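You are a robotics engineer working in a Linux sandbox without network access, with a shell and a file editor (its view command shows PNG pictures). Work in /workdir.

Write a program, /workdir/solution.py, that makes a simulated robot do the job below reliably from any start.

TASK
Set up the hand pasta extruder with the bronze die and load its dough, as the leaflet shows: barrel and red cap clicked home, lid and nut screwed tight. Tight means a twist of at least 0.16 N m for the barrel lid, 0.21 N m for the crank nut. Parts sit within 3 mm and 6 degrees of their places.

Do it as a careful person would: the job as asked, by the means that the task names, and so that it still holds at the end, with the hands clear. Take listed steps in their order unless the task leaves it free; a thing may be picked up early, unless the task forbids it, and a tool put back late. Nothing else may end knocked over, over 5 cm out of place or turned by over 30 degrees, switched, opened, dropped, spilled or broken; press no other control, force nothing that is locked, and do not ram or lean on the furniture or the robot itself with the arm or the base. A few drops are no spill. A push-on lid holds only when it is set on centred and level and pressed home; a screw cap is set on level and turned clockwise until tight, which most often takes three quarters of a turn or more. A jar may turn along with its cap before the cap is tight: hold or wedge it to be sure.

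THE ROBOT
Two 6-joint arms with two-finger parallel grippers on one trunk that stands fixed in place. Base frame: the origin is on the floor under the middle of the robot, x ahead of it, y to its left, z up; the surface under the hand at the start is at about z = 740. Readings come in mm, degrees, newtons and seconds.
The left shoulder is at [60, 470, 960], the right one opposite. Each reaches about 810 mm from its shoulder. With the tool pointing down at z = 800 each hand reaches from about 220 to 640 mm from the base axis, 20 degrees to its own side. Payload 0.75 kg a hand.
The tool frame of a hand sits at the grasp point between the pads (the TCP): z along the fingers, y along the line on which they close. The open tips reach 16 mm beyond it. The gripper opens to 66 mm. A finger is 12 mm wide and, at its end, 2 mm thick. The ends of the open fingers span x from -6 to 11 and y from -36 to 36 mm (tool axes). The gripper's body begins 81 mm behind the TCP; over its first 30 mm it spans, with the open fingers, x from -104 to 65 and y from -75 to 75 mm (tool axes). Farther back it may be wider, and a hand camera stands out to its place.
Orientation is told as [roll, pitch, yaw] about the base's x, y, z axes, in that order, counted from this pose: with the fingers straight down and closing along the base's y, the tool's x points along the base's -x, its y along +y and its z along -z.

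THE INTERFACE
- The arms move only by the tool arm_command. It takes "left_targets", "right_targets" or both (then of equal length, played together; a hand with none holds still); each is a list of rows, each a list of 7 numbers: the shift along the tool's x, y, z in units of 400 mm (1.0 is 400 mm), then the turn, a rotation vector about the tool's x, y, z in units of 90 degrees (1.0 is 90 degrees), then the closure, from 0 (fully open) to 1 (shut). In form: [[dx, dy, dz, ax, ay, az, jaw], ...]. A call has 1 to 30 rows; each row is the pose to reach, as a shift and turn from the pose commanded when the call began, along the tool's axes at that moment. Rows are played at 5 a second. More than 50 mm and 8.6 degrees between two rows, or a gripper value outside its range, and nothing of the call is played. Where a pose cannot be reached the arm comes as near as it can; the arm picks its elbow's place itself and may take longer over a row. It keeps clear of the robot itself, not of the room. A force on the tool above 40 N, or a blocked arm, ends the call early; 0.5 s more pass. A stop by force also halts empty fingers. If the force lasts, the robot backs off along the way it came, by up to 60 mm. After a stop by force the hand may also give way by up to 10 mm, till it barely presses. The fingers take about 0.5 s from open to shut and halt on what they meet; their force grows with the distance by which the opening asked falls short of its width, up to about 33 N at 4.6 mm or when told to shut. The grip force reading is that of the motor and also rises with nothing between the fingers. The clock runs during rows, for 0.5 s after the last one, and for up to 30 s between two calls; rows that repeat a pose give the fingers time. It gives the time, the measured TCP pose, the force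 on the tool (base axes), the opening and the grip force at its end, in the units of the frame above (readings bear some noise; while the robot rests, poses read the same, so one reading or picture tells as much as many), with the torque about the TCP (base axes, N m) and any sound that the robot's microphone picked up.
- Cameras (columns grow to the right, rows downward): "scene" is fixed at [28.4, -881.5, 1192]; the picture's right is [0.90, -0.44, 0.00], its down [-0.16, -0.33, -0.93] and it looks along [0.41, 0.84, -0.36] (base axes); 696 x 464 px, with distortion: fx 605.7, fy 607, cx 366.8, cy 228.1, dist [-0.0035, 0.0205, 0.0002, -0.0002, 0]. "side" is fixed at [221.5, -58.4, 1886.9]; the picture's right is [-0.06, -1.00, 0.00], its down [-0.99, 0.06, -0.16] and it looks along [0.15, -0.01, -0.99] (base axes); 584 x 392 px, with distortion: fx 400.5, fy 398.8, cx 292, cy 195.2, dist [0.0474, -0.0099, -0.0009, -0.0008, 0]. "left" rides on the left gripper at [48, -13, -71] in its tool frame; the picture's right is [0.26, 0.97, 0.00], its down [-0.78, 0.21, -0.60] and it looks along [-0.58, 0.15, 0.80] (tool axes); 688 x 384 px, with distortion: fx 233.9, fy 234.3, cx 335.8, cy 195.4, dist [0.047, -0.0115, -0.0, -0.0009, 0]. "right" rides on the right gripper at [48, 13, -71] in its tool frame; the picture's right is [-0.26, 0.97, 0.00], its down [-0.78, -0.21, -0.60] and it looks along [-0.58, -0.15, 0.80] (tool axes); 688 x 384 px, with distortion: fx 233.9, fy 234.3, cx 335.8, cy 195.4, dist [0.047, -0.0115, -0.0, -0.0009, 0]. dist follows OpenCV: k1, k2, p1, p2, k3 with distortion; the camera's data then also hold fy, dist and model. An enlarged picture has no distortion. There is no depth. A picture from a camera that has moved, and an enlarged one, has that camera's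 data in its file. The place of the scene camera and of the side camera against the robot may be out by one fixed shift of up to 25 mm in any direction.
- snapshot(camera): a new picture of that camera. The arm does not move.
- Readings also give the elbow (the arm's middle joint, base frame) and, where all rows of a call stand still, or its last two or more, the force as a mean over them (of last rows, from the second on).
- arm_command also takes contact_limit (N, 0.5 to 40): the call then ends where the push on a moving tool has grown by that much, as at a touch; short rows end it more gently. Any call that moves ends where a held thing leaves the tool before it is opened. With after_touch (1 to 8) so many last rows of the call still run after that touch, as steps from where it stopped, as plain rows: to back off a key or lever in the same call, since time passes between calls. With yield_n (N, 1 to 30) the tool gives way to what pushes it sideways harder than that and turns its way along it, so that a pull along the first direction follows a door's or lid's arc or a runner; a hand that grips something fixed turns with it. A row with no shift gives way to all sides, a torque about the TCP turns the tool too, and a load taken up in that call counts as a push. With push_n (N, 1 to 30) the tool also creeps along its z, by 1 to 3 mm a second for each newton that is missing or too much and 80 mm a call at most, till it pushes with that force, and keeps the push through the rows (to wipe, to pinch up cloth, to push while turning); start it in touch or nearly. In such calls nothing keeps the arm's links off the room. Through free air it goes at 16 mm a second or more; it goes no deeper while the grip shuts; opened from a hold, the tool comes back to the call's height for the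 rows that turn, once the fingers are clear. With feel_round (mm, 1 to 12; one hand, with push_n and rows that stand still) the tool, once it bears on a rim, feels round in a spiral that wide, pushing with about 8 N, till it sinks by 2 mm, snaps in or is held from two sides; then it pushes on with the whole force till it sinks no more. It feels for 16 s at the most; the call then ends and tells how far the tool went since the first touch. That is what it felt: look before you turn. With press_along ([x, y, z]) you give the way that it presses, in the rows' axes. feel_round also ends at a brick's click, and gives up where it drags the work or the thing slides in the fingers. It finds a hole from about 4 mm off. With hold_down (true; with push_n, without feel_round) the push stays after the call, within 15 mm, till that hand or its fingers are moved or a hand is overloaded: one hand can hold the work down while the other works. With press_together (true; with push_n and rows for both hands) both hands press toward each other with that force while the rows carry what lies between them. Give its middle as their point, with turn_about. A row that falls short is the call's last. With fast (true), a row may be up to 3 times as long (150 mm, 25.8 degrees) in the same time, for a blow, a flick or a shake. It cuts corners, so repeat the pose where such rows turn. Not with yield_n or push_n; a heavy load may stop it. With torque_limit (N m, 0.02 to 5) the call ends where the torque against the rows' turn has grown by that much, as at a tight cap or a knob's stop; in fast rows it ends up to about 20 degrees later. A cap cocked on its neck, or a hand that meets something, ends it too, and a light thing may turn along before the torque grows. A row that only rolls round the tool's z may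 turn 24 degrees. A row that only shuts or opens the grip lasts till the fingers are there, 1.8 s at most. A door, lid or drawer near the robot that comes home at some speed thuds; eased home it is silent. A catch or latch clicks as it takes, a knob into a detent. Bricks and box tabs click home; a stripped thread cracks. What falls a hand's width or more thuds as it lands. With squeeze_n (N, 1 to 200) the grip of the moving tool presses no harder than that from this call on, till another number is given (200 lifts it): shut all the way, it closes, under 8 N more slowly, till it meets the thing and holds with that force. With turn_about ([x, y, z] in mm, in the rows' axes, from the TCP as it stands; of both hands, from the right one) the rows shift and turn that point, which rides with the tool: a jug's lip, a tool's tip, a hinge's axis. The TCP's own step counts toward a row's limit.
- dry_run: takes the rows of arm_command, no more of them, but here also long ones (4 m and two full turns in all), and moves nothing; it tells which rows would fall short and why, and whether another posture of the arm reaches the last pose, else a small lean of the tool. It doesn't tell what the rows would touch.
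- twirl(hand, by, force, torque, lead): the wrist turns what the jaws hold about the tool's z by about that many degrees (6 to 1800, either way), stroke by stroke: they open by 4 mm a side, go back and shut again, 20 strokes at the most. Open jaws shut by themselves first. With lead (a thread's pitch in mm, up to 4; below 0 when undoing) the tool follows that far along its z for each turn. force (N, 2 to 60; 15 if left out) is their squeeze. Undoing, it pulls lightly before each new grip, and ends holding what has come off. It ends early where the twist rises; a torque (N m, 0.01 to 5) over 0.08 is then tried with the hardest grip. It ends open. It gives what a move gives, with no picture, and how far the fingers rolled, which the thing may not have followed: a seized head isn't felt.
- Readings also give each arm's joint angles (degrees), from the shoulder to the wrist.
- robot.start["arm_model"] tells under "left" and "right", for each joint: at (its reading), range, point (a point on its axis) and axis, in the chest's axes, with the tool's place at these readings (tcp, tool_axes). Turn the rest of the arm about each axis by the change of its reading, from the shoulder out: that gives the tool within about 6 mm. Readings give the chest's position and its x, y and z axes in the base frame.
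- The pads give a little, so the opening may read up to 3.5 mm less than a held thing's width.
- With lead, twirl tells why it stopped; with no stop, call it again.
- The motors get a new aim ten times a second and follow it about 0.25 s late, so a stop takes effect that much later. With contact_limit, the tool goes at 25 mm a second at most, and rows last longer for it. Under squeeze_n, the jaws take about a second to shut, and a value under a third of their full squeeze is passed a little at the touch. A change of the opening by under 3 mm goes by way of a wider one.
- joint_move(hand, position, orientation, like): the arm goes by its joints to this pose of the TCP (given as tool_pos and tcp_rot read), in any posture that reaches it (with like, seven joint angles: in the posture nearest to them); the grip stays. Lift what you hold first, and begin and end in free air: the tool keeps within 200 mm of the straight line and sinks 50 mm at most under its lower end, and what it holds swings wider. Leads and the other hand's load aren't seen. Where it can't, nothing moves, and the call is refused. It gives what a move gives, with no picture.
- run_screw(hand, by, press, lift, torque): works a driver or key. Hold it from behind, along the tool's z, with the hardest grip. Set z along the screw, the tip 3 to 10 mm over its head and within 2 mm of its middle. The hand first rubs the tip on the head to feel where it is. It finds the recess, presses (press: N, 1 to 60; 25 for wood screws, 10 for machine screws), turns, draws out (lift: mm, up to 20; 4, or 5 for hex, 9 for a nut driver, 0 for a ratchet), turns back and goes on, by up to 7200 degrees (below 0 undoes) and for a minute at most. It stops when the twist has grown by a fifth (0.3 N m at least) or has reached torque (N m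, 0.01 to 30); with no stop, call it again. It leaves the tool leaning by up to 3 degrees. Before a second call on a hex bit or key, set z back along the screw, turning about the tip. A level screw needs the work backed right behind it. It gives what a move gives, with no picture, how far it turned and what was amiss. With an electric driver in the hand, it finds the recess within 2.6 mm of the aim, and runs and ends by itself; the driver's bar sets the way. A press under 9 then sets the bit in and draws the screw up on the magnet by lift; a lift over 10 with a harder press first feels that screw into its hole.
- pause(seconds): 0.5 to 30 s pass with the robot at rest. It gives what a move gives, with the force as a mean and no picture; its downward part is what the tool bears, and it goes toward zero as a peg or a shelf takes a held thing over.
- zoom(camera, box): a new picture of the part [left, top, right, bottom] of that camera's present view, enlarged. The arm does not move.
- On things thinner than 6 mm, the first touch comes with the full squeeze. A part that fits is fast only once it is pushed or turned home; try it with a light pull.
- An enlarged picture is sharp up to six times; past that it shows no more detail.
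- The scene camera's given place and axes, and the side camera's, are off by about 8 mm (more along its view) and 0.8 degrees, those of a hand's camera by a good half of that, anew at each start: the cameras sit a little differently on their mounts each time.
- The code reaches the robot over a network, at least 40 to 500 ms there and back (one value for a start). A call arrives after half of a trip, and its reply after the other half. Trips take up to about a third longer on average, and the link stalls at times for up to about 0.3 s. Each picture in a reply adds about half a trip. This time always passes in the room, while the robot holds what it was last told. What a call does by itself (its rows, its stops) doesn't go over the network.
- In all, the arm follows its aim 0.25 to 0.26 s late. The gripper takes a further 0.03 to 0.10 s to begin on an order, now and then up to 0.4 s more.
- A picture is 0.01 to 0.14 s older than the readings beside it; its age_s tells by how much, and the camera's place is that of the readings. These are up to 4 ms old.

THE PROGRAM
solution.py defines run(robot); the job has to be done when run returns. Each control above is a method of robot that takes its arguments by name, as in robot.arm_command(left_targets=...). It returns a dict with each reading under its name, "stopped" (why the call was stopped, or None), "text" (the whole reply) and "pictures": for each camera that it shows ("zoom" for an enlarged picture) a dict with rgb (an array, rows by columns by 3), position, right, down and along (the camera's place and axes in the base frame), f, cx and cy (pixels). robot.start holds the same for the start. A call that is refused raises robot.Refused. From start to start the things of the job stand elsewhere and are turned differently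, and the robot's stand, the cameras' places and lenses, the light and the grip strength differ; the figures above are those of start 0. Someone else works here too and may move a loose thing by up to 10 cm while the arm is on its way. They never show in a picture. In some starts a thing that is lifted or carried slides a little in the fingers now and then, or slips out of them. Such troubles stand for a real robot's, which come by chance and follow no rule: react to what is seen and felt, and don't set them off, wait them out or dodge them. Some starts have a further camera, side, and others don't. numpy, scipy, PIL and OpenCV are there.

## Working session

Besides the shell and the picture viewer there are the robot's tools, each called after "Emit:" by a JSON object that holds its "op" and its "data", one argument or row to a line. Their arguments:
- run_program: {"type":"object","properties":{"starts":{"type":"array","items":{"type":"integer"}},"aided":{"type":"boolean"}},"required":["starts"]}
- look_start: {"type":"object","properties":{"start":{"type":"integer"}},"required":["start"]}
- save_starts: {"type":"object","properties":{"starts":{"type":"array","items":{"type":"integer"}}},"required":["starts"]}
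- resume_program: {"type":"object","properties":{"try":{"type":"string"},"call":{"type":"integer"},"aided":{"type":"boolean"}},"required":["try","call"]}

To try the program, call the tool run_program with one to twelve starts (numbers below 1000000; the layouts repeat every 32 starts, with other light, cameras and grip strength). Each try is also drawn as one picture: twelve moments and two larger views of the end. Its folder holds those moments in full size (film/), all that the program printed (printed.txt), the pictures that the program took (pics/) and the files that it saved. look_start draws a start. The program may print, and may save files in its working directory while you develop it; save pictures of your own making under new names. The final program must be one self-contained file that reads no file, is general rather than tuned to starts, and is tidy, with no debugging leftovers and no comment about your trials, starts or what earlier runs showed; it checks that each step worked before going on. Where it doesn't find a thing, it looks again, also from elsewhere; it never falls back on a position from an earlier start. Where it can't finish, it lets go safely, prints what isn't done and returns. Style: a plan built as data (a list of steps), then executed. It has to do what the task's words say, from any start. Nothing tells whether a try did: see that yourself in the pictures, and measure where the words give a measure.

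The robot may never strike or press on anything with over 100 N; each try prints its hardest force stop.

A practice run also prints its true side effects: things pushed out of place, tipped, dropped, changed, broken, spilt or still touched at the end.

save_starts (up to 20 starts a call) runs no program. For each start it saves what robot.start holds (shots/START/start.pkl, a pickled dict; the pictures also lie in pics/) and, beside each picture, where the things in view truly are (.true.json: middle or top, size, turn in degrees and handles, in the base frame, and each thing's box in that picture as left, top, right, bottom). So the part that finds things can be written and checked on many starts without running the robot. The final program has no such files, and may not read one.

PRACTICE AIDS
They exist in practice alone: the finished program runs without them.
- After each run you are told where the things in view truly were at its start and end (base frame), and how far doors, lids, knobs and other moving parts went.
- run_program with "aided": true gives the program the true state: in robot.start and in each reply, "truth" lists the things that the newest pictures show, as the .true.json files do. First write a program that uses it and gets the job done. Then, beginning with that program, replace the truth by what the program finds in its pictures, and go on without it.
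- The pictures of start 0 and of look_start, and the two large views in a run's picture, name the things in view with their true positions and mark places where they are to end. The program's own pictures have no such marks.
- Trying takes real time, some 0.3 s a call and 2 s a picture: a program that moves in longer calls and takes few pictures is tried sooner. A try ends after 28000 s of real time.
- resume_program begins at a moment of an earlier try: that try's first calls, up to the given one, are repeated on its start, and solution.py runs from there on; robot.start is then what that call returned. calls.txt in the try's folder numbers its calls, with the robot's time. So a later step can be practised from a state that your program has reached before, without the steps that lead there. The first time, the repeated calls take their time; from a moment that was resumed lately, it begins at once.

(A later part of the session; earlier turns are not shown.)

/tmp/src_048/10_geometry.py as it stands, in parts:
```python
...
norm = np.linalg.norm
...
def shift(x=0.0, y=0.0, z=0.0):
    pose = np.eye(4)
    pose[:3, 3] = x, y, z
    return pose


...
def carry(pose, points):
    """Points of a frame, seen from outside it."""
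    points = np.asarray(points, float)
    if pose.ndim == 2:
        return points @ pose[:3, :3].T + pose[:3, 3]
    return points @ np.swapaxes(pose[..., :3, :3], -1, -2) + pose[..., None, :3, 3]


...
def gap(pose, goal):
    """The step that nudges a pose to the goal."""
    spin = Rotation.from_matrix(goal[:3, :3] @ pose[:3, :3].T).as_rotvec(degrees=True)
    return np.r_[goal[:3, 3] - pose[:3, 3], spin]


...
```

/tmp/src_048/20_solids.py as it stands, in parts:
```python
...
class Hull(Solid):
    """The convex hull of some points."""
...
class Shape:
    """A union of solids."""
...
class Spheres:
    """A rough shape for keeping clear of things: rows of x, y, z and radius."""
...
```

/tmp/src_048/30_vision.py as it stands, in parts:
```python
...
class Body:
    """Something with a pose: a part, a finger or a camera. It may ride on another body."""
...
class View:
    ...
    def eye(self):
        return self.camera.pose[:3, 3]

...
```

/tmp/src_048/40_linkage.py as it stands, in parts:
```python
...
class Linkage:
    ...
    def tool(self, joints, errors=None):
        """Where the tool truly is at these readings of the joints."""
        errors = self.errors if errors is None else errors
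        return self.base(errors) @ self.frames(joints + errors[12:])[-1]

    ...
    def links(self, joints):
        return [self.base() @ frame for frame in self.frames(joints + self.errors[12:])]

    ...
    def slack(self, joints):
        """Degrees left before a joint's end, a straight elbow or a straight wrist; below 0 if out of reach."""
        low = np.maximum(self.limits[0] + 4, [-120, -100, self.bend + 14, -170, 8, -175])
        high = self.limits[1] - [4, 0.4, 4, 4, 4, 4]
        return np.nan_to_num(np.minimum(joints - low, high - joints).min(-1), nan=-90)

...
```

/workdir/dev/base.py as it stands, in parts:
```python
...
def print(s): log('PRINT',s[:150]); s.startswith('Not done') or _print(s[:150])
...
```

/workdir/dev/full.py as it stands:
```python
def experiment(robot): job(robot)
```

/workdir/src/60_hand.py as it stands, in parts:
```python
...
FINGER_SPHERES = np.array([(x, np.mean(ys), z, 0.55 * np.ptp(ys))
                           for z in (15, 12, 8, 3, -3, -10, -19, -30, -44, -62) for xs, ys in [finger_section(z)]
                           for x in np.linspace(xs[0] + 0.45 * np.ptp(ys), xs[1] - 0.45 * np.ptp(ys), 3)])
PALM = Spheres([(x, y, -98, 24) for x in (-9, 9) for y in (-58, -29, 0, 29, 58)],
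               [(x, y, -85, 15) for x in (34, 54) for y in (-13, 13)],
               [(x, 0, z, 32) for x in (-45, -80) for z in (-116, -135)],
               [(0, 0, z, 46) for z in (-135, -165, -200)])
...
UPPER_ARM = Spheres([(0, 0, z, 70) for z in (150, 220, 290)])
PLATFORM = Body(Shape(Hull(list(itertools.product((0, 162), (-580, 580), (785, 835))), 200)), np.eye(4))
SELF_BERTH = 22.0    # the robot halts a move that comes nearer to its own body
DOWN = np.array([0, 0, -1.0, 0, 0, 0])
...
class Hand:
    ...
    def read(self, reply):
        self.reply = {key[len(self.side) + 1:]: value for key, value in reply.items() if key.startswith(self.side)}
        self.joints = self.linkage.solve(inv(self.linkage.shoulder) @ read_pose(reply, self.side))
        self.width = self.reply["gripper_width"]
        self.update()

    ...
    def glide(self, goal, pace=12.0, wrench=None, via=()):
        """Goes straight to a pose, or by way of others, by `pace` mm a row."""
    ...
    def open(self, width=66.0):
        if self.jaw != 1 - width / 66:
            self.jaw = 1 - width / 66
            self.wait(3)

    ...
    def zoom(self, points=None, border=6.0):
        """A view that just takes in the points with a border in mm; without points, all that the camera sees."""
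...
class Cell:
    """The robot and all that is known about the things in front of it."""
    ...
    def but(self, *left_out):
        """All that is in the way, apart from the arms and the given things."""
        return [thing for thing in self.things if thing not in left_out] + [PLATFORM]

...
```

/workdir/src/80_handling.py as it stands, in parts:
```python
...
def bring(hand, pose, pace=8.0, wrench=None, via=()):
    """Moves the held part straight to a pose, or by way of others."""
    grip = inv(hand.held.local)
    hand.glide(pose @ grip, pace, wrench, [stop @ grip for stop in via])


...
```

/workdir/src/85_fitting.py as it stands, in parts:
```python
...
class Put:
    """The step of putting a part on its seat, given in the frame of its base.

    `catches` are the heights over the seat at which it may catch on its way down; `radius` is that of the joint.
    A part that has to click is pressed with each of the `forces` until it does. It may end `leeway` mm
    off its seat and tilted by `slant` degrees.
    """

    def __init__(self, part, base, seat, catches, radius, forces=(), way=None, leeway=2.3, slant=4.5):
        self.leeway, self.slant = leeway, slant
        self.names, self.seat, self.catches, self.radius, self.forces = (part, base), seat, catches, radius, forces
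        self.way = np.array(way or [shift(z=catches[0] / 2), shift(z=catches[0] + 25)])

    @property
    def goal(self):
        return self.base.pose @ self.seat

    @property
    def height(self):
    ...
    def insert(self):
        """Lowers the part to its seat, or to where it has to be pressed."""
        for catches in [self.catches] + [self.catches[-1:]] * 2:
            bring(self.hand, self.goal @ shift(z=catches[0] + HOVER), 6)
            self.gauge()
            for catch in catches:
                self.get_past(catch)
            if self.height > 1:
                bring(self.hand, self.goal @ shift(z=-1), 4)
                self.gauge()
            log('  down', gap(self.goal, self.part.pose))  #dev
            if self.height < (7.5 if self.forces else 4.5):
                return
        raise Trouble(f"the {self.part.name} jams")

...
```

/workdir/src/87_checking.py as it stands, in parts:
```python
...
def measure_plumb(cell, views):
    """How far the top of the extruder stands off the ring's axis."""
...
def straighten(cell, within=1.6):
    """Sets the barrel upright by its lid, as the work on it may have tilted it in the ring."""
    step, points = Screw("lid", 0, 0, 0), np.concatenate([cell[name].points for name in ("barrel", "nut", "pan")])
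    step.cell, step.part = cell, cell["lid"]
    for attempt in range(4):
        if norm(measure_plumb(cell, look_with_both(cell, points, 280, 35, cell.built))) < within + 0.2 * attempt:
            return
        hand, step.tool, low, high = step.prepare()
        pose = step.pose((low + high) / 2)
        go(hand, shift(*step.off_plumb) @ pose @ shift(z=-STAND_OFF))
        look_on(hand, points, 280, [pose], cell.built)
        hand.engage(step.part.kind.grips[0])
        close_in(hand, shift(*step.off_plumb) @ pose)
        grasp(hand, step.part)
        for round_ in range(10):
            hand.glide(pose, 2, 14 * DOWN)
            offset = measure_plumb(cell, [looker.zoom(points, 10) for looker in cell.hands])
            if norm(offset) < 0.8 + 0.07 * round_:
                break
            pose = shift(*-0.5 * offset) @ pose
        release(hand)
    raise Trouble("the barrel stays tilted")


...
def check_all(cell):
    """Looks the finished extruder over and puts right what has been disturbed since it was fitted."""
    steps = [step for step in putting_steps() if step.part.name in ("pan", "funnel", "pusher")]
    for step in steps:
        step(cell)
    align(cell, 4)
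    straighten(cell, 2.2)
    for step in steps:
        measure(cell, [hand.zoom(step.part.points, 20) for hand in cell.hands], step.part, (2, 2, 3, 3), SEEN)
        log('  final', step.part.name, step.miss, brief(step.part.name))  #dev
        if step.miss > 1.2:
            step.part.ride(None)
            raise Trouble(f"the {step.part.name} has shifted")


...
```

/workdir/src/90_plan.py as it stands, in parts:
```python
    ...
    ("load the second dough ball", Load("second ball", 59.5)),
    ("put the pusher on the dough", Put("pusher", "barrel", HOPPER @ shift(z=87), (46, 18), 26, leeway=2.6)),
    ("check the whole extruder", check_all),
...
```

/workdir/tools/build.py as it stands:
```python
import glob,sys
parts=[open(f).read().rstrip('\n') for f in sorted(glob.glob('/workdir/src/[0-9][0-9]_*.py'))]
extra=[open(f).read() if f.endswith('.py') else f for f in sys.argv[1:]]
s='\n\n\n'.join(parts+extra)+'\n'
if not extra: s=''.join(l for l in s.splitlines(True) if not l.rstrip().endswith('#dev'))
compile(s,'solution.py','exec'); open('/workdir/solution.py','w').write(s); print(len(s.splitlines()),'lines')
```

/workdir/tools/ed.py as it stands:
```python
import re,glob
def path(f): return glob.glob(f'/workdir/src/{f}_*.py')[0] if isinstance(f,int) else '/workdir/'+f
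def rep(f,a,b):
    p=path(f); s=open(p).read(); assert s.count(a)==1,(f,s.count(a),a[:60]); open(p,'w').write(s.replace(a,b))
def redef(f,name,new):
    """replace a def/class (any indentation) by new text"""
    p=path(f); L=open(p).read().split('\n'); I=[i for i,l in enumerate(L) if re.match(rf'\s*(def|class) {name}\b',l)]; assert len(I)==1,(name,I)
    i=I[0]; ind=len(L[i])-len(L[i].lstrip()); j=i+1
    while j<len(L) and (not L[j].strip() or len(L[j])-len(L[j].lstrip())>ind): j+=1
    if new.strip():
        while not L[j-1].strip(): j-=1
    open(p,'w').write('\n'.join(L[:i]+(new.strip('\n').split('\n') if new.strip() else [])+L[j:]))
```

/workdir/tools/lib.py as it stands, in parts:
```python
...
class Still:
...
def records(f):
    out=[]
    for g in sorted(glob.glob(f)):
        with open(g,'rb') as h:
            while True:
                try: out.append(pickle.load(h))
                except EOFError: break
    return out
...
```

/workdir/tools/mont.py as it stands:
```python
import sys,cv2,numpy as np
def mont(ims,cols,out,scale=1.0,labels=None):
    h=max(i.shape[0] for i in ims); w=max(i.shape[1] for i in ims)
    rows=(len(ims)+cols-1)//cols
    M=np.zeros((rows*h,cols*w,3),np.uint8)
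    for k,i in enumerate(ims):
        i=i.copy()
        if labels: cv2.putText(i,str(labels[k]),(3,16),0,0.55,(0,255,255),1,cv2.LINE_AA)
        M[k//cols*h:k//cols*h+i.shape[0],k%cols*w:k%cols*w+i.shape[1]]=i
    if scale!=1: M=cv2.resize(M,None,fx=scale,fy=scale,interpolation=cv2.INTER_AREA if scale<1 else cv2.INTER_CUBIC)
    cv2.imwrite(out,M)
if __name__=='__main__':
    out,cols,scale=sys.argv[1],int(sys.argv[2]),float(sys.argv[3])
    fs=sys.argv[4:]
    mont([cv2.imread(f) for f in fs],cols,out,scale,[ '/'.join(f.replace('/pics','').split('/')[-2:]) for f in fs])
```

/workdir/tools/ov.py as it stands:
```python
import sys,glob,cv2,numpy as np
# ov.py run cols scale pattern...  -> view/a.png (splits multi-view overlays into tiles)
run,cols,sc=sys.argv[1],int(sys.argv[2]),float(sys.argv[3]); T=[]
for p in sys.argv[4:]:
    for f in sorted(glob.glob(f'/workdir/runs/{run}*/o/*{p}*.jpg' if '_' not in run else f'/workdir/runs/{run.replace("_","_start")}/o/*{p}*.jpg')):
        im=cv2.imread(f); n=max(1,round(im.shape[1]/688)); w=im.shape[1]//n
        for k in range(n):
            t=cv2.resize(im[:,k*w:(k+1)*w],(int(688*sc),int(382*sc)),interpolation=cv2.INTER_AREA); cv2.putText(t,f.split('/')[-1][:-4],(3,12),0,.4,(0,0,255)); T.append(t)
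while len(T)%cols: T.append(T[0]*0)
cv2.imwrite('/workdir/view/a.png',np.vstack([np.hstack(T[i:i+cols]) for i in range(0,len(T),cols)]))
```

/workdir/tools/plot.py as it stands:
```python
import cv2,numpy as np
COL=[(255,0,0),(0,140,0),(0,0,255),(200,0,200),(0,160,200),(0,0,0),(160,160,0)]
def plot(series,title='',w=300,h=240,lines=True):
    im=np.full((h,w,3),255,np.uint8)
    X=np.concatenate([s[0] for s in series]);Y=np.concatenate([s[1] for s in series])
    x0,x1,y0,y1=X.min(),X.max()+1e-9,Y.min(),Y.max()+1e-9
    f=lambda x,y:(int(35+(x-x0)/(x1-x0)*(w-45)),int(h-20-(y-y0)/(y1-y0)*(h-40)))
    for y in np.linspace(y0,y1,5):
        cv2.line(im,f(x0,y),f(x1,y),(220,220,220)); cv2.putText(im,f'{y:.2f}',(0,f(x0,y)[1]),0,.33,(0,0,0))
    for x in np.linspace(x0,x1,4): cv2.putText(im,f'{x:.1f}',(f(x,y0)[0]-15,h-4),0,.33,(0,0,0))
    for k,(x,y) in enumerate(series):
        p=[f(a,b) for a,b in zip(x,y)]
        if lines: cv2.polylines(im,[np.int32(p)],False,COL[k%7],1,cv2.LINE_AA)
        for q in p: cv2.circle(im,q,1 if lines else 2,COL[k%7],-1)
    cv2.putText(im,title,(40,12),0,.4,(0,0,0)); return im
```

```bash
cd /workdir; cp -r src /tmp/src_049; tools/sm 049 2>&1 | cut -c1-330 | tail -32; for k in 0 2 3 5 7; do echo == $k; grep -E "FOUND|UPSET|TROUBLE|fetch|END" runs/049_start$k/log.txt | sed 's/  */ /g' | cut -c1-150 | head -22; done; grep END runs/049_start{9,10,11}/log.txt
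```

```text
Traceback (most recent call last):
  File "/workdir/tools/sm", line 12, in <module>
    if tr or dt>120: out.append(f"{n[0][:5]}-{n[1][:6]} {dt:.0f}"+(' ['+'; '.join(f'{k}'+(f' x{v}' if v>1 else '') for k,v in collections.Counter(tr).items())+']' if tr else ''))
                                   ~^^^
IndexError: list index out of range
== 0
 105 207.1 40.0 UPSET cap 90.00 9.67
 137 289.8 43.4 FOUND cap 91.21 [ 269.6 -200.3 749.2] cap[268, -204, 749] y129 t90
 137 289.8 44.5 UPSET cap 179.99 inf
 137 289.8 50.6 fetch cap 10.10 11.61 
 151 327.8 55.6 UPSET lid 90.01 3.95
 182 402.9 59.7 FOUND lid 179.78 [329.4 260.6 755.4] lid[328, 257, 755] y-83 t180
 182 402.9 72.6 fetch lid inf inf 11.80 [299.8 264.9] 179.09 None 
 220 506.6 93.6 fetch lid inf inf 11.93 [299.8 264.9] 179.09 None 
 257 619.3 112.3 fetch lid inf inf 11.98 [299.8 264.9] 179.09 None 
 297 742.3 120.1 fetch lid 7.07 
 313 785.4 121.0 END ['309300', '274144']
== 2
 104 206.7 43.2 UPSET nut 90.00 3.62
 138 297.0 48.1 FOUND nut 89.49 [ 383. -277.2 754. ] nut[385, -279, 754] y-136 t90
 138 297.0 49.5 UPSET nut 179.99 inf
 138 297.0 50.8 fetch nut 3.74 
 152 333.0 61.1 UPSET die 90.00 3.38
 177 403.1 62.1 TROUBLE the left arm fell short @ upset>find_again>look_at>go>travel
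 194 444.5 68.8 FOUND die 90.09 [356.6 428.3 764.5] die[362, 427, 764] y-137 t90
 194 444.5 70.1 UPSET die 180.00 9.91
 225 518.6 77.8 FOUND die 179.11 [356.7 420.7 750.9] die[362, 419, 751] y-62 t180
 225 518.6 108.2 fetch die inf inf 17.36 [ 289.6 -119.1] -1.31 None 
 259 627.5 139.7 fetch die inf inf 14.30 [363.8 425.6] 135.00 None 
 294 733.0 148.1 fetch die 3.26 
 311 779.4 148.8 END ['298108', '249652']
== 3
 106 230.6 41.6 UPSET die 90.00 3.55
 130 299.4 42.6 TROUBLE the left arm fell short @ upset>find_again>look_at>go>travel
 139 316.6 43.0 TROUBLE the left arm fell short @ upset>find_again>look_at>go>travel
 158 359.3 47.4 TROUBLE the left arm fell short @ upset>find_again>thoroughly>find>way_round>look_at>go>travel
 176 399.4 51.7 TROUBLE the left arm fell short @ upset>find_again>thoroughly>find>look_at>go>travel
 183 407.6 53.7 TROUBLE the left arm fell short @ upset>find_again>look_at>go>travel
 200 449.3 59.9 FOUND die 89.73 [289.4 406.5 766.7] die[285, 404, 764] y135 t90
 200 449.3 67.8 UPSET die 143.29 7.53
 231 527.9 75.2 FOUND die 142.73 [287.7 410.2 751.7] die[283, 407, 752] y161 t143
 231 527.9 109.4 fetch die inf inf 14.29 [287.2 -33.7] -90.00 None 
 264 640.6 116.6 fetch die 1.44 
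 280 678.4 127.7 UPSET cap 90.00 10.05
 312 765.8 132.3 FOUND cap 89.75 [ 394.7 -218.3 749.5] cap[389, -219, 749] y-140 t90
 312 765.8 133.9 UPSET cap 179.99 9.60
 344 844.6 138.4 FOUND cap 178.86 [ 390.2 -219.2 749.5] cap[383, -220, 748] y-101 t178
 344 844.6 175.6 fetch cap inf inf 18.49 [ 386.9 -213.7] 40.01 None 
 423 1040.8 193.3 TROUBLE the cap is not found @ right>fetch>find_again
 440 1076.8 197.1 FOUND cap 90.61 [ 359.1 -301.4 749.1] cap[353, -302, 749] y149 t90
 440 1076.8 206.0 fetch cap 10.42 11.99 
 455 1127.8 206.6 END ['356264', '320828']
== 5
 106 220.6 46.4 UPSET funnel 81.96 2.52
 137 308.0 50.8 FOUND funnel 81.45 [414.4 278.8 767.6] funnel[411, 276, 767] y-38 t82
 137 308.0 52.5 UPSET funnel 179.99 9.03
 168 381.6 56.9 FOUND funnel 179.83 [409.4 279.9 757.4] funnel[406, 278, 758] y-35 t180
 168 381.6 99.6 fetch funnel inf inf 17.01 [424.4 293.8] -162.89 None 
 200 486.5 104.4 fetch funnel 2.78 
 213 516.4 105.9 UPSET pusher 86.22 2.57
 245 598.3 115.1 FOUND pusher 86.91 [406.4 279.3 759.1] pusher[404, 277, 759] y-45 t87
 245 598.3 115.3 fetch pusher 4.37 
 262 642.7 116.0 END ['309648', '233876']
== 7
 104 214.2 31.0 UPSET wire arm 89.99 21.06
 140 307.1 38.9 FOUND wire arm 91.33 [380.3 387. 761. ] wire arm[381, 386, 761] y-47 t90
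 140 307.1 39.9 UPSET wire arm 144.41 inf
 141 307.1 39.9 TROUBLE list index out of range @ right
 142 307.1 39.9 TROUBLE list index out of range @ right
 143 307.1 39.9 TROUBLE list index out of range @ right
 144 307.1 39.9 TROUBLE list index out of range @ right
 145 307.1 39.9 TROUBLE list index out of range @ right
 146 307.1 39.9 TROUBLE list index out of range @ right
 147 307.1 40.0 TROUBLE list index out of range @ right
 147 307.1 47.5 UPSET nut 90.00 3.75
 178 386.5 51.4 FOUND nut 88.81 [ 321.7 -212.2 753.6] nut[322, -213, 754] y44 t90
 178 386.5 52.4 UPSET nut 179.99 14.07
 210 461.6 56.1 FOUND nut 178.70 [ 319.9 -208.9 746.3] nut[320, -211, 749] y-136 t180
 210 461.6 79.0 fetch nut inf inf 17.72 [ 327.9 -216.8] -138.01 None 
 241 549.2 97.8 fetch nut 27.82 29.67 5.72 [ 327. -210.] 180.00 None 
 273 630.6 101.8 fetch nut 1.94 
 289 669.4 102.3 END ['312912', '228156']
runs/049_start9/log.txt: 981 2161.1 243.3 END ['303596', '208456']
runs/049_start10/log.txt: 959 2526.0 230.6 END ['312388', '277148']
runs/049_start11/log.txt:1317 2838.6 319.2 END ['313792', '278516']
```

```bash
cd /workdir && sed -i 's/n\[1\]\[:6\]/n[-1 if len(n)<2 else 1][:6]/' tools/sm && tools/sm 049 2>&1 | cut -c1-600 | tail -4; cat > /tmp/t5.py <<'E'
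exec(open('/workdir/tools/lib.py').read())
np.set_printoptions(precision=0)
cell=Cell(Still(3))
for d in sys.argv[1:]:
  for m in records(f'runs/{d}/moves.pkl'):
    side,q0,path,n,ways,aim,rest,q,held,w,trim,f1,f2=m
    if np.abs(q-path[-1]).max()>2.5 and w is None and 'swing' not in (f1,f2) and f1!='glide':
        h=cell.hands[side=='right']; L=h.linkage.links(path[-1]); L2=h.linkage.links(q)
        print(d[-7:],side,f1,f2,'from',q0,'to',path[-1],'got',q,'elbow',L[2][:3,3],'wrist',L[4][:3,3],'tool',L[5][:3,3],'->',L2[5][:3,3],'slack %.0f'%h.linkage.slack(path[-1]))
E
python3 /tmp/t5.py 049_start{0,2,3,5,7,9,10,11} 048_start{1,2,3,4,5,6,7,8} | sed 's/  */ /g; s/\. / /g; s/\.\]/]/g'; sed -n '/def slack/,/^$/p' src/40_linkage.py
```

```text
  File "/workdir/tools/sm", line 12, in <module>
    if tr or dt>120: out.append(f"{n[0][:5]}-{n[-1 if len(n)<2 else 1][:6]} {dt:.0f}"+(' ['+'; '.join(f'{k}'+(f' x{v}' if v>1 else '') for k,v in collections.Counter(tr).items())+']' if tr else ''))
                                   ~^^^
IndexError: list index out of range
_start2 left go look_at from [-10 35 65 10 112 62] to [-43 -46 165 51 37 141] got [-43 -44 162 50 39 138] elbow [ -68 590 1210] wrist [ 124 410 1068] tool [265 405 926] -> [272 407 934] slack 9
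_start2 left go look_at from [-43 -44 162 50 39 138] to [-43 -46 165 51 37 141] got [-43 -44 162 51 39 138] elbow [ -68 590 1210] wrist [ 124 410 1068] tool [265 405 926] -> [272 405 935] slack 9
_start3 left go look_at from [ 13 8 105 -20 96 -18] to [ 61 -51 161 -38 79 -76] got [ 52 -45 159 -38 80 -62] elbow [ -35 297 1194] wrist [ 101 545 1093] tool [200 473 935] -> [202 454 939] slack 13
_start3 left go look_at from [ 52 -45 159 -38 80 -62] to [ 61 -51 161 -38 79 -76] got [ 52 -46 159 -38 80 -63] elbow [ -35 297 1194] wrist [ 101 545 1093] tool [200 473 935] -> [203 455 940] slack 13
_start3 left go look_at from [-35 -28 145 3 62 -41] to [ 41 -45 157 -33 88 -9] got [ 2 -36 151 -14 74 -26] elbow [ -68 357 1214] wrist [ 141 542 1103] tool [174 424 945] -> [179 426 921] slack 17
_start3 left go look_at from [ 2 -36 151 -14 74 -26] to [ 41 -45 157 -33 88 -9] got [ 3 -37 151 -15 74 -25] elbow [ -68 357 1214] wrist [ 141 542 1103] tool [174 424 945] -> [179 426 923] slack 17
_start3 left go look_at from [-44 16 127 22 75 -1] to [ 30 -14 162 -48 48 89] got [ 27 -15 160 -44 50 84] elbow [ 47 462 1265] wrist [ 186 544 1013] tool [231 443 846] -> [232 439 853] slack 12
_start3 left go look_at from [ 27 -15 160 -44 50 84] to [ 30 -14 162 -48 48 89] got [ 27 -15 160 -44 50 84] elbow [ 47 462 1265] wrist [ 186 544 1013] tool [231 443 846] -> [232 439 853] slack 12
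_start3 left go look_at from [ 96 -52 146 -33 109 -74] to [ -6 -32 156 -1 49 27] got [ 93 -51 149 -32 106 -72] elbow [ -48 482 1246] wrist [ 200 454 1080] tool [225 449 882] -> [ 160 499 1000] slack 18
_start3 left go look_at from [ 92 -51 149 -32 106 -72] to [ -6 -32 156 -1 49 27] got [ 92 -52 149 -32 106 -72] elbow [ -48 482 1246] wrist [ 200 454 1080] tool [225 449 882] -> [161 499 999] slack 18
_start3 left go look_at from [ 92 -52 149 -32 106 -72] to [ -9 31 85 -3 107 18] got [ 92 -52 149 -32 105 -72] elbow [ 264 437 1186] wrist [ 530 394 1055] tool [394 406 909] -> [161 499 999] slack 15
_start3 left go look_at from [ 92 -52 149 -32 105 -72] to [ -9 31 85 -3 107 18] got [ 92 -52 149 -32 106 -72] elbow [ 264 437 1186] wrist [ 530 394 1055] tool [394 406 909] -> [160 499 999] slack 15
    def slack(self, joints):
        """Degrees left before a joint's end, a straight elbow or a straight wrist; below 0 if out of reach."""
        low = np.maximum(self.limits[0] + 4, [-120, -100, self.bend + 14, -170, 8, -175])
        high = self.limits[1] - [4, 0.4, 4, 4, 4, 4]
        return np.nan_to_num(np.minimum(joints - low, high - joints).min(-1), nan=-90)
```

```bash
cd /workdir && cat tools/sm; cat > /tmp/t6.py <<'E'
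exec(open('/workdir/tools/lib.py').read())
np.set_printoptions(precision=0)
cell=Cell(Still(3))
def ds(h,q):
    L=h.linkage.links(q); s=h.linkage.shoulder[:3,3]
    col=np.linspace([*s[:2],835],s,14); up=np.linspace(s,L[2][:3,3],20)
    f=FINGER_SPHERES+[0,33,0,0]; rows=np.r_[PALM.rows,f,f*[1,-1,1,1]]; c=carry(L[5],rows[:,:3])
    d=cdist(c,col)-rows[:,3:]; d2=cdist(c,up)-rows[:,3:]
    return np.array([d.min(),np.unravel_index(d.argmin(),d.shape)[0],col[np.unravel_index(d.argmin(),d.shape)[1],2],d2.min(),norm(L[4][:3,3]-s)])
print(cell.hands[0].linkage.shoulder[:3,3])
ok=[]
for d in glob.glob('runs/04[689]_start*'):
  for m in records(f'{d}/moves.pkl'):
    side,q0,path,n,ways,aim,rest,q,held,w,trim,f1,f2=m; h=cell.hands[side=='right']
    if np.abs(q-path[-1]).max()>2.5 and w is None and 'swing' not in (f1,f2) and f1!='glide': print('stuck',ds(h,q),'goal',ds(h,path[-1]))
    else: ok.append(np.r_[ds(h,q),q])
ok=np.array(ok); print(len(ok)); print(ok[ok[:,0].argsort()[:8]]); print(ok[ok[:,4].argsort()[:8]])
E
python3 /tmp/t6.py
```

```text
#!/usr/bin/env python3
# sm RUN: time per step and troubles
import sys,glob,re,collections
for d in sorted(glob.glob(f'/workdir/runs/{sys.argv[1].replace("_","_start")}'+('' if '_' in sys.argv[1] else '_*')),key=lambda d:int(d.split('start')[1])):
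    out=[]; t0=0; tr=[]; name=''
    for l in open(d+'/log.txt'):
        w=l.split()
        if ' STEP ' in l: t0=float(w[1]); name=' '.join(w[4:]); tr=[]
        if ' TROUBLE ' in l: tr.append(re.sub(r'stopped in row \d+ |; the comm.*|the |\(the read.*','',l.split('TROUBLE ')[1].split(' @')[0])[:48]+'@'+l.split(' @ ')[1].split()[0].replace('__call__>','').replace('>follow>send','').split('>',1)[-1][-26:])
        if ' CHECKPOINT ' in l:
            dt=float(w[1])-t0; n=re.sub(r'the |and ','',name).split()
            if tr or dt>120: out.append(f"{n[0][:5]}-{n[-1 if len(n)<2 else 1][:6]} {dt:.0f}"+(' ['+'; '.join(f'{k}'+(f' x{v}' if v>1 else '') for k,v in collections.Counter(tr).items())+']' if tr else ''))
    print(d.split('/')[-1],w[1],'cpu',w[2],'|',', '.join(out))
[ 60. 470. 960.]
stuck [558.  20. 960. 254. 604.] goal [555.  20. 960. 254. 601.]
stuck [ 47.   4. 960.  45. 170.] goal [ 49.   4. 960.  45. 158.]
stuck [ 48.   4. 960.  45. 170.] goal [ 49.   4. 960.  45. 158.]
stuck [ 72.  50. 960.  72. 211.] goal [ 42.  50. 960.  42. 180.]
stuck [ 71.  50. 960.  71. 210.] goal [ 42.  50. 960.  42. 180.]
stuck [ 89.  12. 912. 100. 165.] goal [ 85.  12. 902.  96. 155.]
stuck [ 89.  12. 912. 100. 164.] goal [ 85.  12. 902.  96. 155.]
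stuck [ 80.  45. 960.  59. 219.] goal [ 87.  12. 960.  87. 185.]
stuck [ 79.  45. 960.  59. 219.] goal [ 87.  12. 960.  87. 185.]
stuck [ 79.  45. 960.  59. 219.] goal [319.  53. 912. 216. 486.]
stuck [ 79.  45. 960.  58. 218.] goal [319.  53. 912. 216. 486.]
stuck [ 46.  17. 960.  46. 154.] goal [ 38.  17. 960.  38. 139.]
stuck [ 46.  17. 960.  46. 153.] goal [ 38.  17. 960.  38. 139.]
6194
[[  60.    0.  960.   60.  182.  -90.  -22.  156.   38.   71.   43.]
 [  66.    4.  960.   66.  147.   10.  -64.  163.  -31.   46.  -93.]
 [  72.   17.  960.   72.  180.  -60.  -27.  157.   59.   55.  103.]
 [  73.   17.  960.   73.  187.  -88.  -28.  155.   48.   58.  104.]
 [  73.    4.  960.   72.  191.   11.  -68.  155.  -22.   67. -101.]
 [  81.    9.  960.   78.  189.   24.  -46.  155.  -56.   86.  -21.]
 [  81.   12.  931.   86.  158.   28.  -26.  161.  -44.   56.   84.]
 [  93.   23.  960.   93.  271.   13.  -47.  138.    0.   93.  -28.]]
[[ 66.   4. 960.  66. 147.  10. -64. 163. -31.  46. -93.]
 [ 81.  12. 931.  86. 158.  28. -26. 161. -44.  56.  84.]
 [114.  19. 960. 108. 161.  -3. -24. 160. -43.  30.  51.]
 [114.  19. 960. 108. 162. -16. -22. 160. -38.  27.  20.]
 [ 72.  17. 960.  72. 180. -60. -27. 157.  59.  55. 103.]
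 [ 60.   0. 960.  60. 182. -90. -22. 156.  38.  71.  43.]
 [ 73.  17. 960.  73. 187. -88. -28. 155.  48.  58. 104.]
 [128.   4. 960. 128. 189.  90. -26. 155. -68.  54. -41.]]
```

```bash
cd /workdir && python3 - <<'E'
exec(open('tools/ed.py').read())
rep(60,'''PLATFORM = Body(Shape(Hull(list(itertools.product((0, 162), (-580, 580), (785, 835))), 200)), np.eye(4))''',
'''TRUNK = [Body(Shape(Hull(list(itertools.product((0, 162), (-580, 580), (785, 835))), 200)), np.eye(4)),
         *[Body(Spheres([(60, y, z, 78) for z in (880, 920, 960)]), np.eye(4)) for y in (-470, 470)]]''')
rep(60,"+ [PLATFORM]","+ TRUNK")
rep('tools/sm',"name=''","name='x y'")
E
grep -n PLATFORM src/*.py tools/*.py dev/base.py; tools/sm 049 | tail -3 | cut -c1-700; for k in 9 10 11; do echo == $k; grep -E "align|plumb|final" runs/049_start$k/log.txt | sed 's/  */ /g' | cut -c1-110; done
```

```text
049_start9 2161.1 cpu 243.3 | look-over 130, slide-pan 145 [pan is not on its seat@verify], screw-lid 225, screw-nut 506, stbar-uprigh 132, load-first 124
049_start10 2526.0 cpu 230.6 | look-over 162, screw-lid 271, screw-nut 636, load-first 121, load-second 128, put-pusher 130
049_start11 2838.6 cpu 319.2 | look-over 140, screw-lid 238, screw-nut 908, put-pusher 379 [pusher is not on its seat@verify x3], check-whole 134
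== 9
 763 1572.2 137.1 align -2.83 crank[466, -13, 1020] y87 t2
 777 1611.8 138.9 align -1.35 crank[466, -13, 1020] y89 t2
 781 1623.3 140.1 align 0.04 wire arm[410, 68, 801] y165 t2
 785 1634.1 142.0 plumb [-5. -5.3] nut[465, -56, 1017] y-46 t2
 793 1659.8 144.1 plumb [-1.7 0.2] nut[469, -50, 1017] y-46 t1
 796 1664.3 145.4 plumb [-2.2 -0.5] nut[468, -51, 1017] y-46 t1
 799 1668.9 146.8 plumb [0.8 1.5] nut[472, -49, 1017] y-46 t1
 802 1673.6 148.2 plumb [-1. -0.9] nut[469, -51, 1017] y-46 t1
 805 1678.3 149.5 plumb [0. 1.3] nut[471, -49, 1017] y-46 t1
 808 1683.3 150.9 plumb [-1. -1.1] nut[470, -51, 1017] y-46 t1
 811 1688.1 152.5 plumb [1.3 1.4] nut[472, -49, 1017] y-46 t1
 814 1693.0 153.9 plumb [-1.1 -1.1] nut[469, -51, 1017] y-46 t1
 817 1697.7 155.3 plumb [1.1 1.3] nut[472, -49, 1017] y-46 t1
 820 1702.4 157.0 plumb [0.1 0.2] nut[469, -52, 1017] y-46 t1
 826 1717.1 158.7 plumb [-1.8 -1. ] nut[469, -52, 1017] y-46 t1
 834 1742.4 161.1 plumb [0.2 0.4] nut[471, -50, 1017] y-46 t1
 840 1755.4 162.9 plumb [0.5 0.2] nut[471, -50, 1017] y-46 t1
 965 2116.3 234.7 align -0.75 crank[472, -7, 1018] y89 t1
 969 2128.5 236.0 align 0.11 wire arm[410, 68, 801] y165 t2
 973 2142.3 238.7 plumb [0.6 0.2] nut[471, -50, 1017] y-46 t1
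 975 2142.3 240.0 final pan 0.36 pan[463, -51, 764] y-90 t0
 977 2142.3 241.8 final funnel 0.30 funnel[470, -114, 932] y144 t0
 979 2142.3 243.3 final pusher 0.55 pusher[470, -114, 952] y-90 t0
== 10
 738 1854.9 134.0 align -3.16 crank[516, -9, 1019] y87 t2
 751 1900.0 135.5 align -1.07 crank[515, -9, 1019] y89 t2
 755 1915.1 136.8 align 3.55 wire arm[459, 66, 801] y166 t2
 768 1956.9 138.1 align -1.17 wire arm[461, 69, 801] y163 t2
 772 1968.8 139.8 plumb [-6.3 -0.3] nut[514, -52, 1017] y63 t2
 780 1997.6 141.9 plumb [-1.1 0.7] nut[520, -49, 1017] y65 t1
 783 2003.7 143.6 plumb [-1.6 -1.3] nut[519, -51, 1017] y65 t1
 786 2009.9 145.6 plumb [-0. 1.1] nut[521, -49, 1017] y65 t1
 789 2016.5 147.3 plumb [-3. -1.6] nut[517, -51, 1017] y65 t1
 792 2023.3 148.7 plumb [0.4 1.7] nut[521, -48, 1017] y65 t1
 795 2029.3 150.1 plumb [-3. -1.4] nut[517, -51, 1017] y65 t1
 798 2035.7 151.5 plumb [0.7 2.1] nut[521, -48, 1017] y64 t1
 801 2041.8 153.3 plumb [-1.9 0.6] nut[519, -49, 1017] y64 t1
 804 2048.6 154.8 plumb [0.7 2.3] nut[521, -48, 1017] y64 t1
 807 2055.0 156.5 plumb [-1.1 -0.9] nut[519, -51, 1017] y64 t1
 813 2070.2 158.3 plumb [-0.6 -0.4] nut[519, -50, 1017] y64 t1
 941 2463.9 216.2 align 0.12 crank[520, -8, 1018] y90 t1
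 946 2482.6 218.2 align -0.48 wire arm[460, 69, 801] y164 t2
 951 2498.1 220.7 plumb [-0.9 0.6] nut[519, -50, 1017] y64 t1
 953 2498.1 222.6 final pan 0.96 pan[513, -49, 764] y-90 t0
 955 2498.1 225.9 final funnel 0.39 funnel[521, -116, 932] y-24 t1
 957 2498.1 230.5 final pusher 0.50 pusher[522, -114, 950] y92 t0
== 11
 979 2040.8 142.3 align -1.71 crank[567, 94, 1018] y88 t2
 983 2053.4 144.0 align 2.86 wire arm[508, 165, 801] y167 t2
 996 2091.5 145.6 align -0.09 wire arm[510, 168, 801] y164 t2
1000 2102.3 148.0 plumb [-3.6 2.6] nut[566, 52, 1017] y-167 t2
1010 2130.8 150.0 plumb [-4.2 1.1] nut[567, 51, 1017] y-167 t1
1013 2135.9 151.4 plumb [-3. 1.] nut[569, 51, 1017] y-166 t1
1016 2141.1 153.1 plumb [-1.4 0.5] nut[570, 51, 1017] y-166 t1
1019 2146.5 154.5 plumb [-2.3 -1.1] nut[570, 50, 1017] y-166 t1
1022 2151.6 155.8 plumb [1.1 1.8] nut[573, 53, 1017] y-166 t1
1025 2156.7 157.2 plumb [-2.6 -1. ] nut[569, 50, 1017] y-165 t1
1028 2162.1 158.7 plumb [0.3 1.4] nut[572, 52, 1017] y-165 t1
1031 2167.4 160.6 plumb [-1.1 -0.5] nut[571, 50, 1017] y-165 t1
1037 2181.0 163.2 plumb [ 0.8 -0.2] nut[571, 50, 1017] y-165 t1
1259 2701.9 288.1 align 0.53 crank[572, 93, 1018] y91 t0
1264 2718.5 289.8 align 0.42 wire arm[510, 167, 801] y165 t2
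1268 2728.6 292.5 plumb [ 3.3 -0. ] nut[572, 50, 1017] y-164 t0
1276 2756.3 295.0 plumb [-0.9 2.2] nut[570, 52, 1017] y-164 t1
1279 2761.4 296.4 plumb [0.6 1. ] nut[571, 50, 1017] y-164 t1
1282 2766.4 298.3 plumb [-1.7 2. ] nut[569, 51, 1017] y-164 t1
1285 2771.9 300.4 plumb [ 2.4 -0.1] nut[573, 49, 1017] y-164 t1
1288 2777.5 302.4 plumb [-0.8 0.8] nut[570, 50, 1017] y-164 t1
1291 2783.1 304.7 plumb [1.6 0.1] nut[573, 50, 1017] y-164 t1
1294 2788.9 306.8 plumb [-1.2 2. ] nut[570, 51, 1017] y-164 t1
1297 2794.6 308.3 plumb [ 2.3 -0.2] nut[573, 49, 1017] y-164 t1
1300 2799.8 310.2 plumb [-0.8 1.6] nut[570, 51, 1017] y-164 t1
1303 2805.5 311.9 plumb [1.5 0.3] nut[572, 50, 1017] y-164 t1
1309 2819.7 314.3 plumb [ 2.3 -0.2] nut[572, 50, 1017] y-164 t0
1311 2819.7 315.6 final pan 0.72 pan[563, 48, 764] y90 t0
1313 2819.7 317.2 final funnel 0.42 funnel[572, -15, 932] y-61 t1
1315 2819.7 319.1 final pusher 0.55 pusher[572, -15, 951] y-90 t1
```

```bash
cd /workdir && tools/st 049_11 "put the pusher" | grep -E "VERIFY|down|fetch|take" | sed 's/  */ /g' | cut -c1-150; tools/st 049_9 "slide the pan" | grep -E "VERIFY|down|peck|TROUBLE" | sed 's/  */ /g' | cut -c1-150; grep -E "measure (pan|barrel)" runs/049_start10/log.txt | tail -2; grep -E "measure (pan|barrel)" runs/049_start11/log.txt | grep -E "^(1268|1309|1311)"; rm -f view/a.png; python3 tools/ov.py 049_11 1 1 1268_ 1037_
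```

```text
1077 2306.2 178.6 fetch pusher 6.79 
1079 2313.6 178.7 take pusher left tilt 75.00 moved [2.2 -2.5 -0.1 0.6 -0.2 0.1]
1105 2373.2 196.8 down [1.3 -1 1.7 -0.2 -1.4 0 ]
1110 2385 203.4 VERIFY pusher [5.4 -2.4 -4.6 -4.2 -2.6 0.2] 2.89 0.52 pusher[573, -12, 952] y-94 t5
1115 2401.4 210.3 VERIFY pusher [9.5 2.1 -2.7 0.1 -5.7 -8.6] 3.88 0.44 pusher[573, -12, 952] y-94 t5
1121 2421.7 212.2 fetch pusher 4.36 [0 0 3.]
1124 2430.4 212.3 take pusher right tilt 70.00 moved [2.4 1.4 -1.9 -0.3 1.4 -0.3]
1149 2473.3 221.1 down [2.6 -0.8 1.3 -1 -1.9 0.2]
1154 2480.7 224.8 VERIFY pusher [-5 -0.3 2.7 -2.8 0.4 -1.9] 2.20 0.66 pusher[573, -13, 952] y-91 t4
1159 2497.6 228.7 VERIFY pusher [0.1 0.4 1 -1.5 4.3 0.4] 1.54 0.75 pusher[573, -13, 952] y-91 t4
1160 2497.6 229.1 fetch pusher 4.40 [0 0 3.]
1164 2514.9 229.4 take pusher right tilt 70.00 moved [-3.1 0 2.8 0.1 -0.8 -0.4]
1191 2572.5 254.7 down [0 0.1 1.9 0.9 0 1.4]
1196 2581.4 259.9 VERIFY pusher [0.5 -0.1 1.2 -1 2.3 2.1] 1.06 0.74 pusher[573, -14, 951] y-89 t3
1202 2600.5 263.3 VERIFY pusher [0.1 -0.2 1.2 -1 2.8 1.7] 1.03 0.78 pusher[573, -14, 951] y-89 t3
1203 2600.5 263.8 fetch pusher 5.71 [0 0 3.]
1205 2608.4 263.9 take pusher right tilt 70.00 moved [-0.5 -1 0.9 2 -0.8 4.2]
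1248 2677.6 284.3 down [3.9 -0.6 0.8 0.2 -3.2 1.1]
1253 2685.4 286.6 VERIFY pusher [1.8 -1 1.2 0.4 -0.5 1.1] 0.91 0.76 pusher[572, -15, 951] y-91 t1
set down [-0.1 -0.8 0.3 -0.1 0 0 ]
peck 4.50 -1.44 [-0.2 0 0 -0.1 0 0.1] offset [0 0.]
down [0.6 -4.8 -2.2 -4.4 -0.3 -0.5]
VERIFY pan [-0.6 3 2.2 2.7 0 -0.9] 1.79 0.91 pan[461, -47, 767] y-91 t3
VERIFY pan [-0.8 3.4 2 2.8 0 -0.7] 1.86 0.88 pan[461, -47, 767] y-91 t3
 148 323.5 50.9 TROUBLE the pan is not on its seat @ __call__>verify
peck 4.50 -0.15 [0.4 -1.1 0 -0.2 -0.1 0.1] offset [0 0.]
down [0.5 -1.1 -0.1 -0.2 -0.1 0.1]
VERIFY pan [0.6 -0.9 -0.3 -0.2 -0.1 0.1] 0.51 0.90 pan[463, -51, 764] y-90 t0
 951 2498.1 220.5   measure barrel [ 0.  -0.  -0.3 -0.1 -0.1 -0.7] sup 0.82 0.81 lean 0.6
 953 2498.1 222.5   measure pan [ 0.2  0.1 -0.3  0.3 -0.3  0. ] sup 0.80 0.80 lean 0.7
1268 2728.6 292.2   measure barrel [-0.1 -0.2  0.3  0.2 -0.  -0.5] sup 0.86 0.86 lean 0.7
1309 2819.7 314.0   measure barrel [-0.2 -0.3 -0.1 -0.2  0.4 -0.1] sup 0.78 0.78 lean 0.7
1311 2819.7 315.5   measure pan [ 0.4 -0.2 -0.2  0.   0.1 -0.1] sup 0.82 0.81 lean 0.5
```

View /workdir/view/a.png

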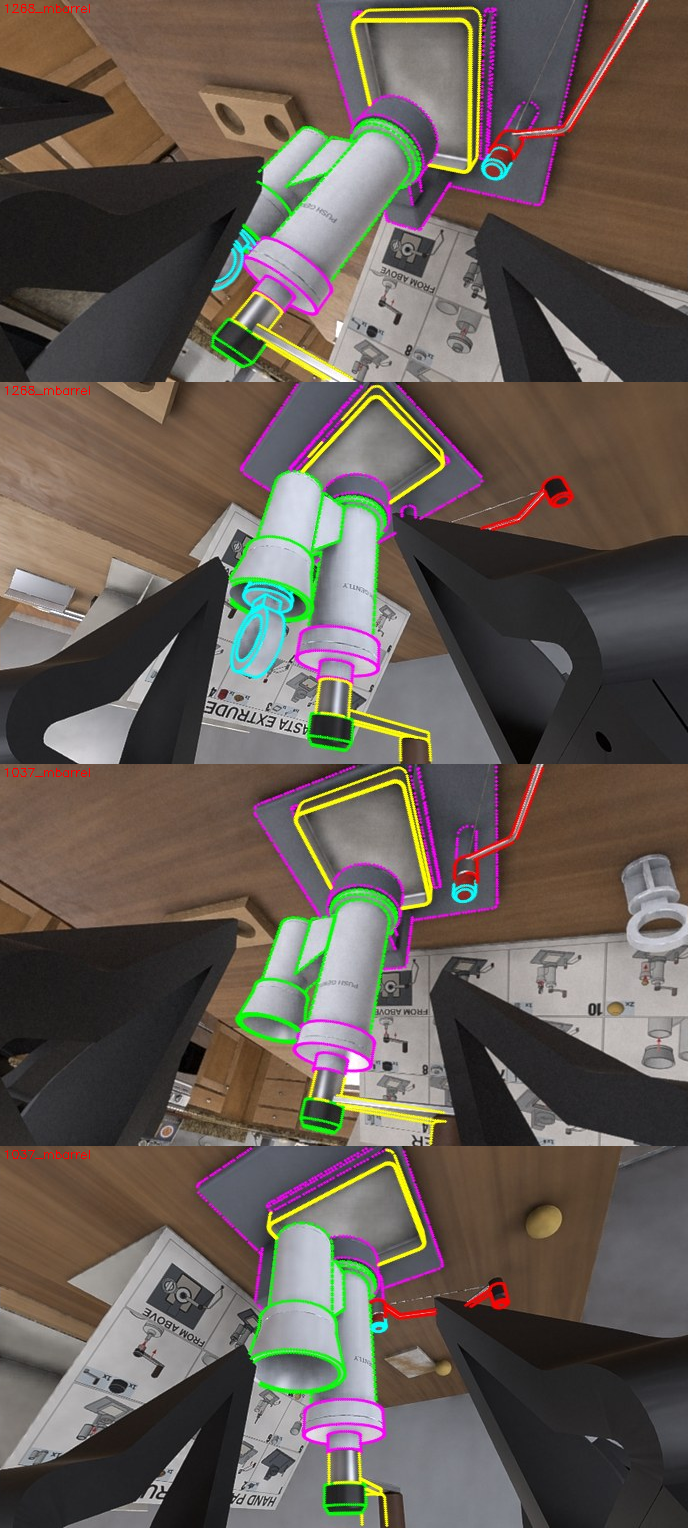

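```bash
cd /workdir && python3 - <<'E'
exec(open('tools/ed.py').read())
rep(87,'''        for round_ in range(10):
            hand.glide(pose, 2, 14 * DOWN)
            offset = measure_plumb(cell, [looker.zoom(points, 10) for looker in cell.hands])
            if norm(offset) < 0.8 + 0.07 * round_:
                break
            pose = shift(*-0.5 * offset) @ pose
''','''        for round_ in range(8):
            hand.glide(pose, 2, 14 * DOWN)
            offset = measure_plumb(cell, [looker.zoom(points, 10) for looker in cell.hands])
            if norm(offset) < 0.9 + 0.1 * round_:
                break
            pose = shift(*gap(pose, hand.tool.pose)[:2] - 0.5 * offset) @ pose
''')
rep(87,"straighten(cell, 2.2)","straighten(cell, 3)")
rep(85,'''    A part that has to click is pressed with each of the `forces` until it does. It may end `leeway` mm
    off its seat and tilted by `slant` degrees.
    """

    def __init__(self, part, base, seat, catches, radius, forces=(), way=None, leeway=2.3, slant=4.5):
        self.leeway, self.slant = leeway, slant
''','''    It is lowered to `dip` mm below the seat; if it has to click, it is then pressed with each of the `forces`
    until it does. It may end `leeway` mm off its seat and tilted by `slant` degrees.
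    """

    def __init__(self, part, base, seat, catches, radius, forces=(), way=None, dip=1, leeway=2.3, slant=4.5):
        self.dip, self.leeway, self.slant = dip, leeway, slant
''')
rep(85,"bring(self.hand, self.goal @ shift(z=-1), 4)","bring(self.hand, self.goal @ shift(z=-self.dip), 4)")
rep(90,"(46, 18), 26, leeway=2.6)","(46, 18), 26, dip=-1.5, leeway=2.6)")
E
time tools/dryall 2 14 | cut -c1-300; python3 tools/build.py dev/base.py dev/full.py; rm -rf /tmp/src_050; cp -r src /tmp/src_050
```

```text
L2 ring[471 100] 1282s cpu59 | OUT: 13s | stand_the_barrel_upright: HIT right/lid -2 in straighten
L14 ring[471  50] 1224s cpu51 | stand_the_barrel_upright: HIT right/lid -2 in straighten
2737 lines
real	0m59.675s
user	1m48.781s
sys	0m2.609s
```

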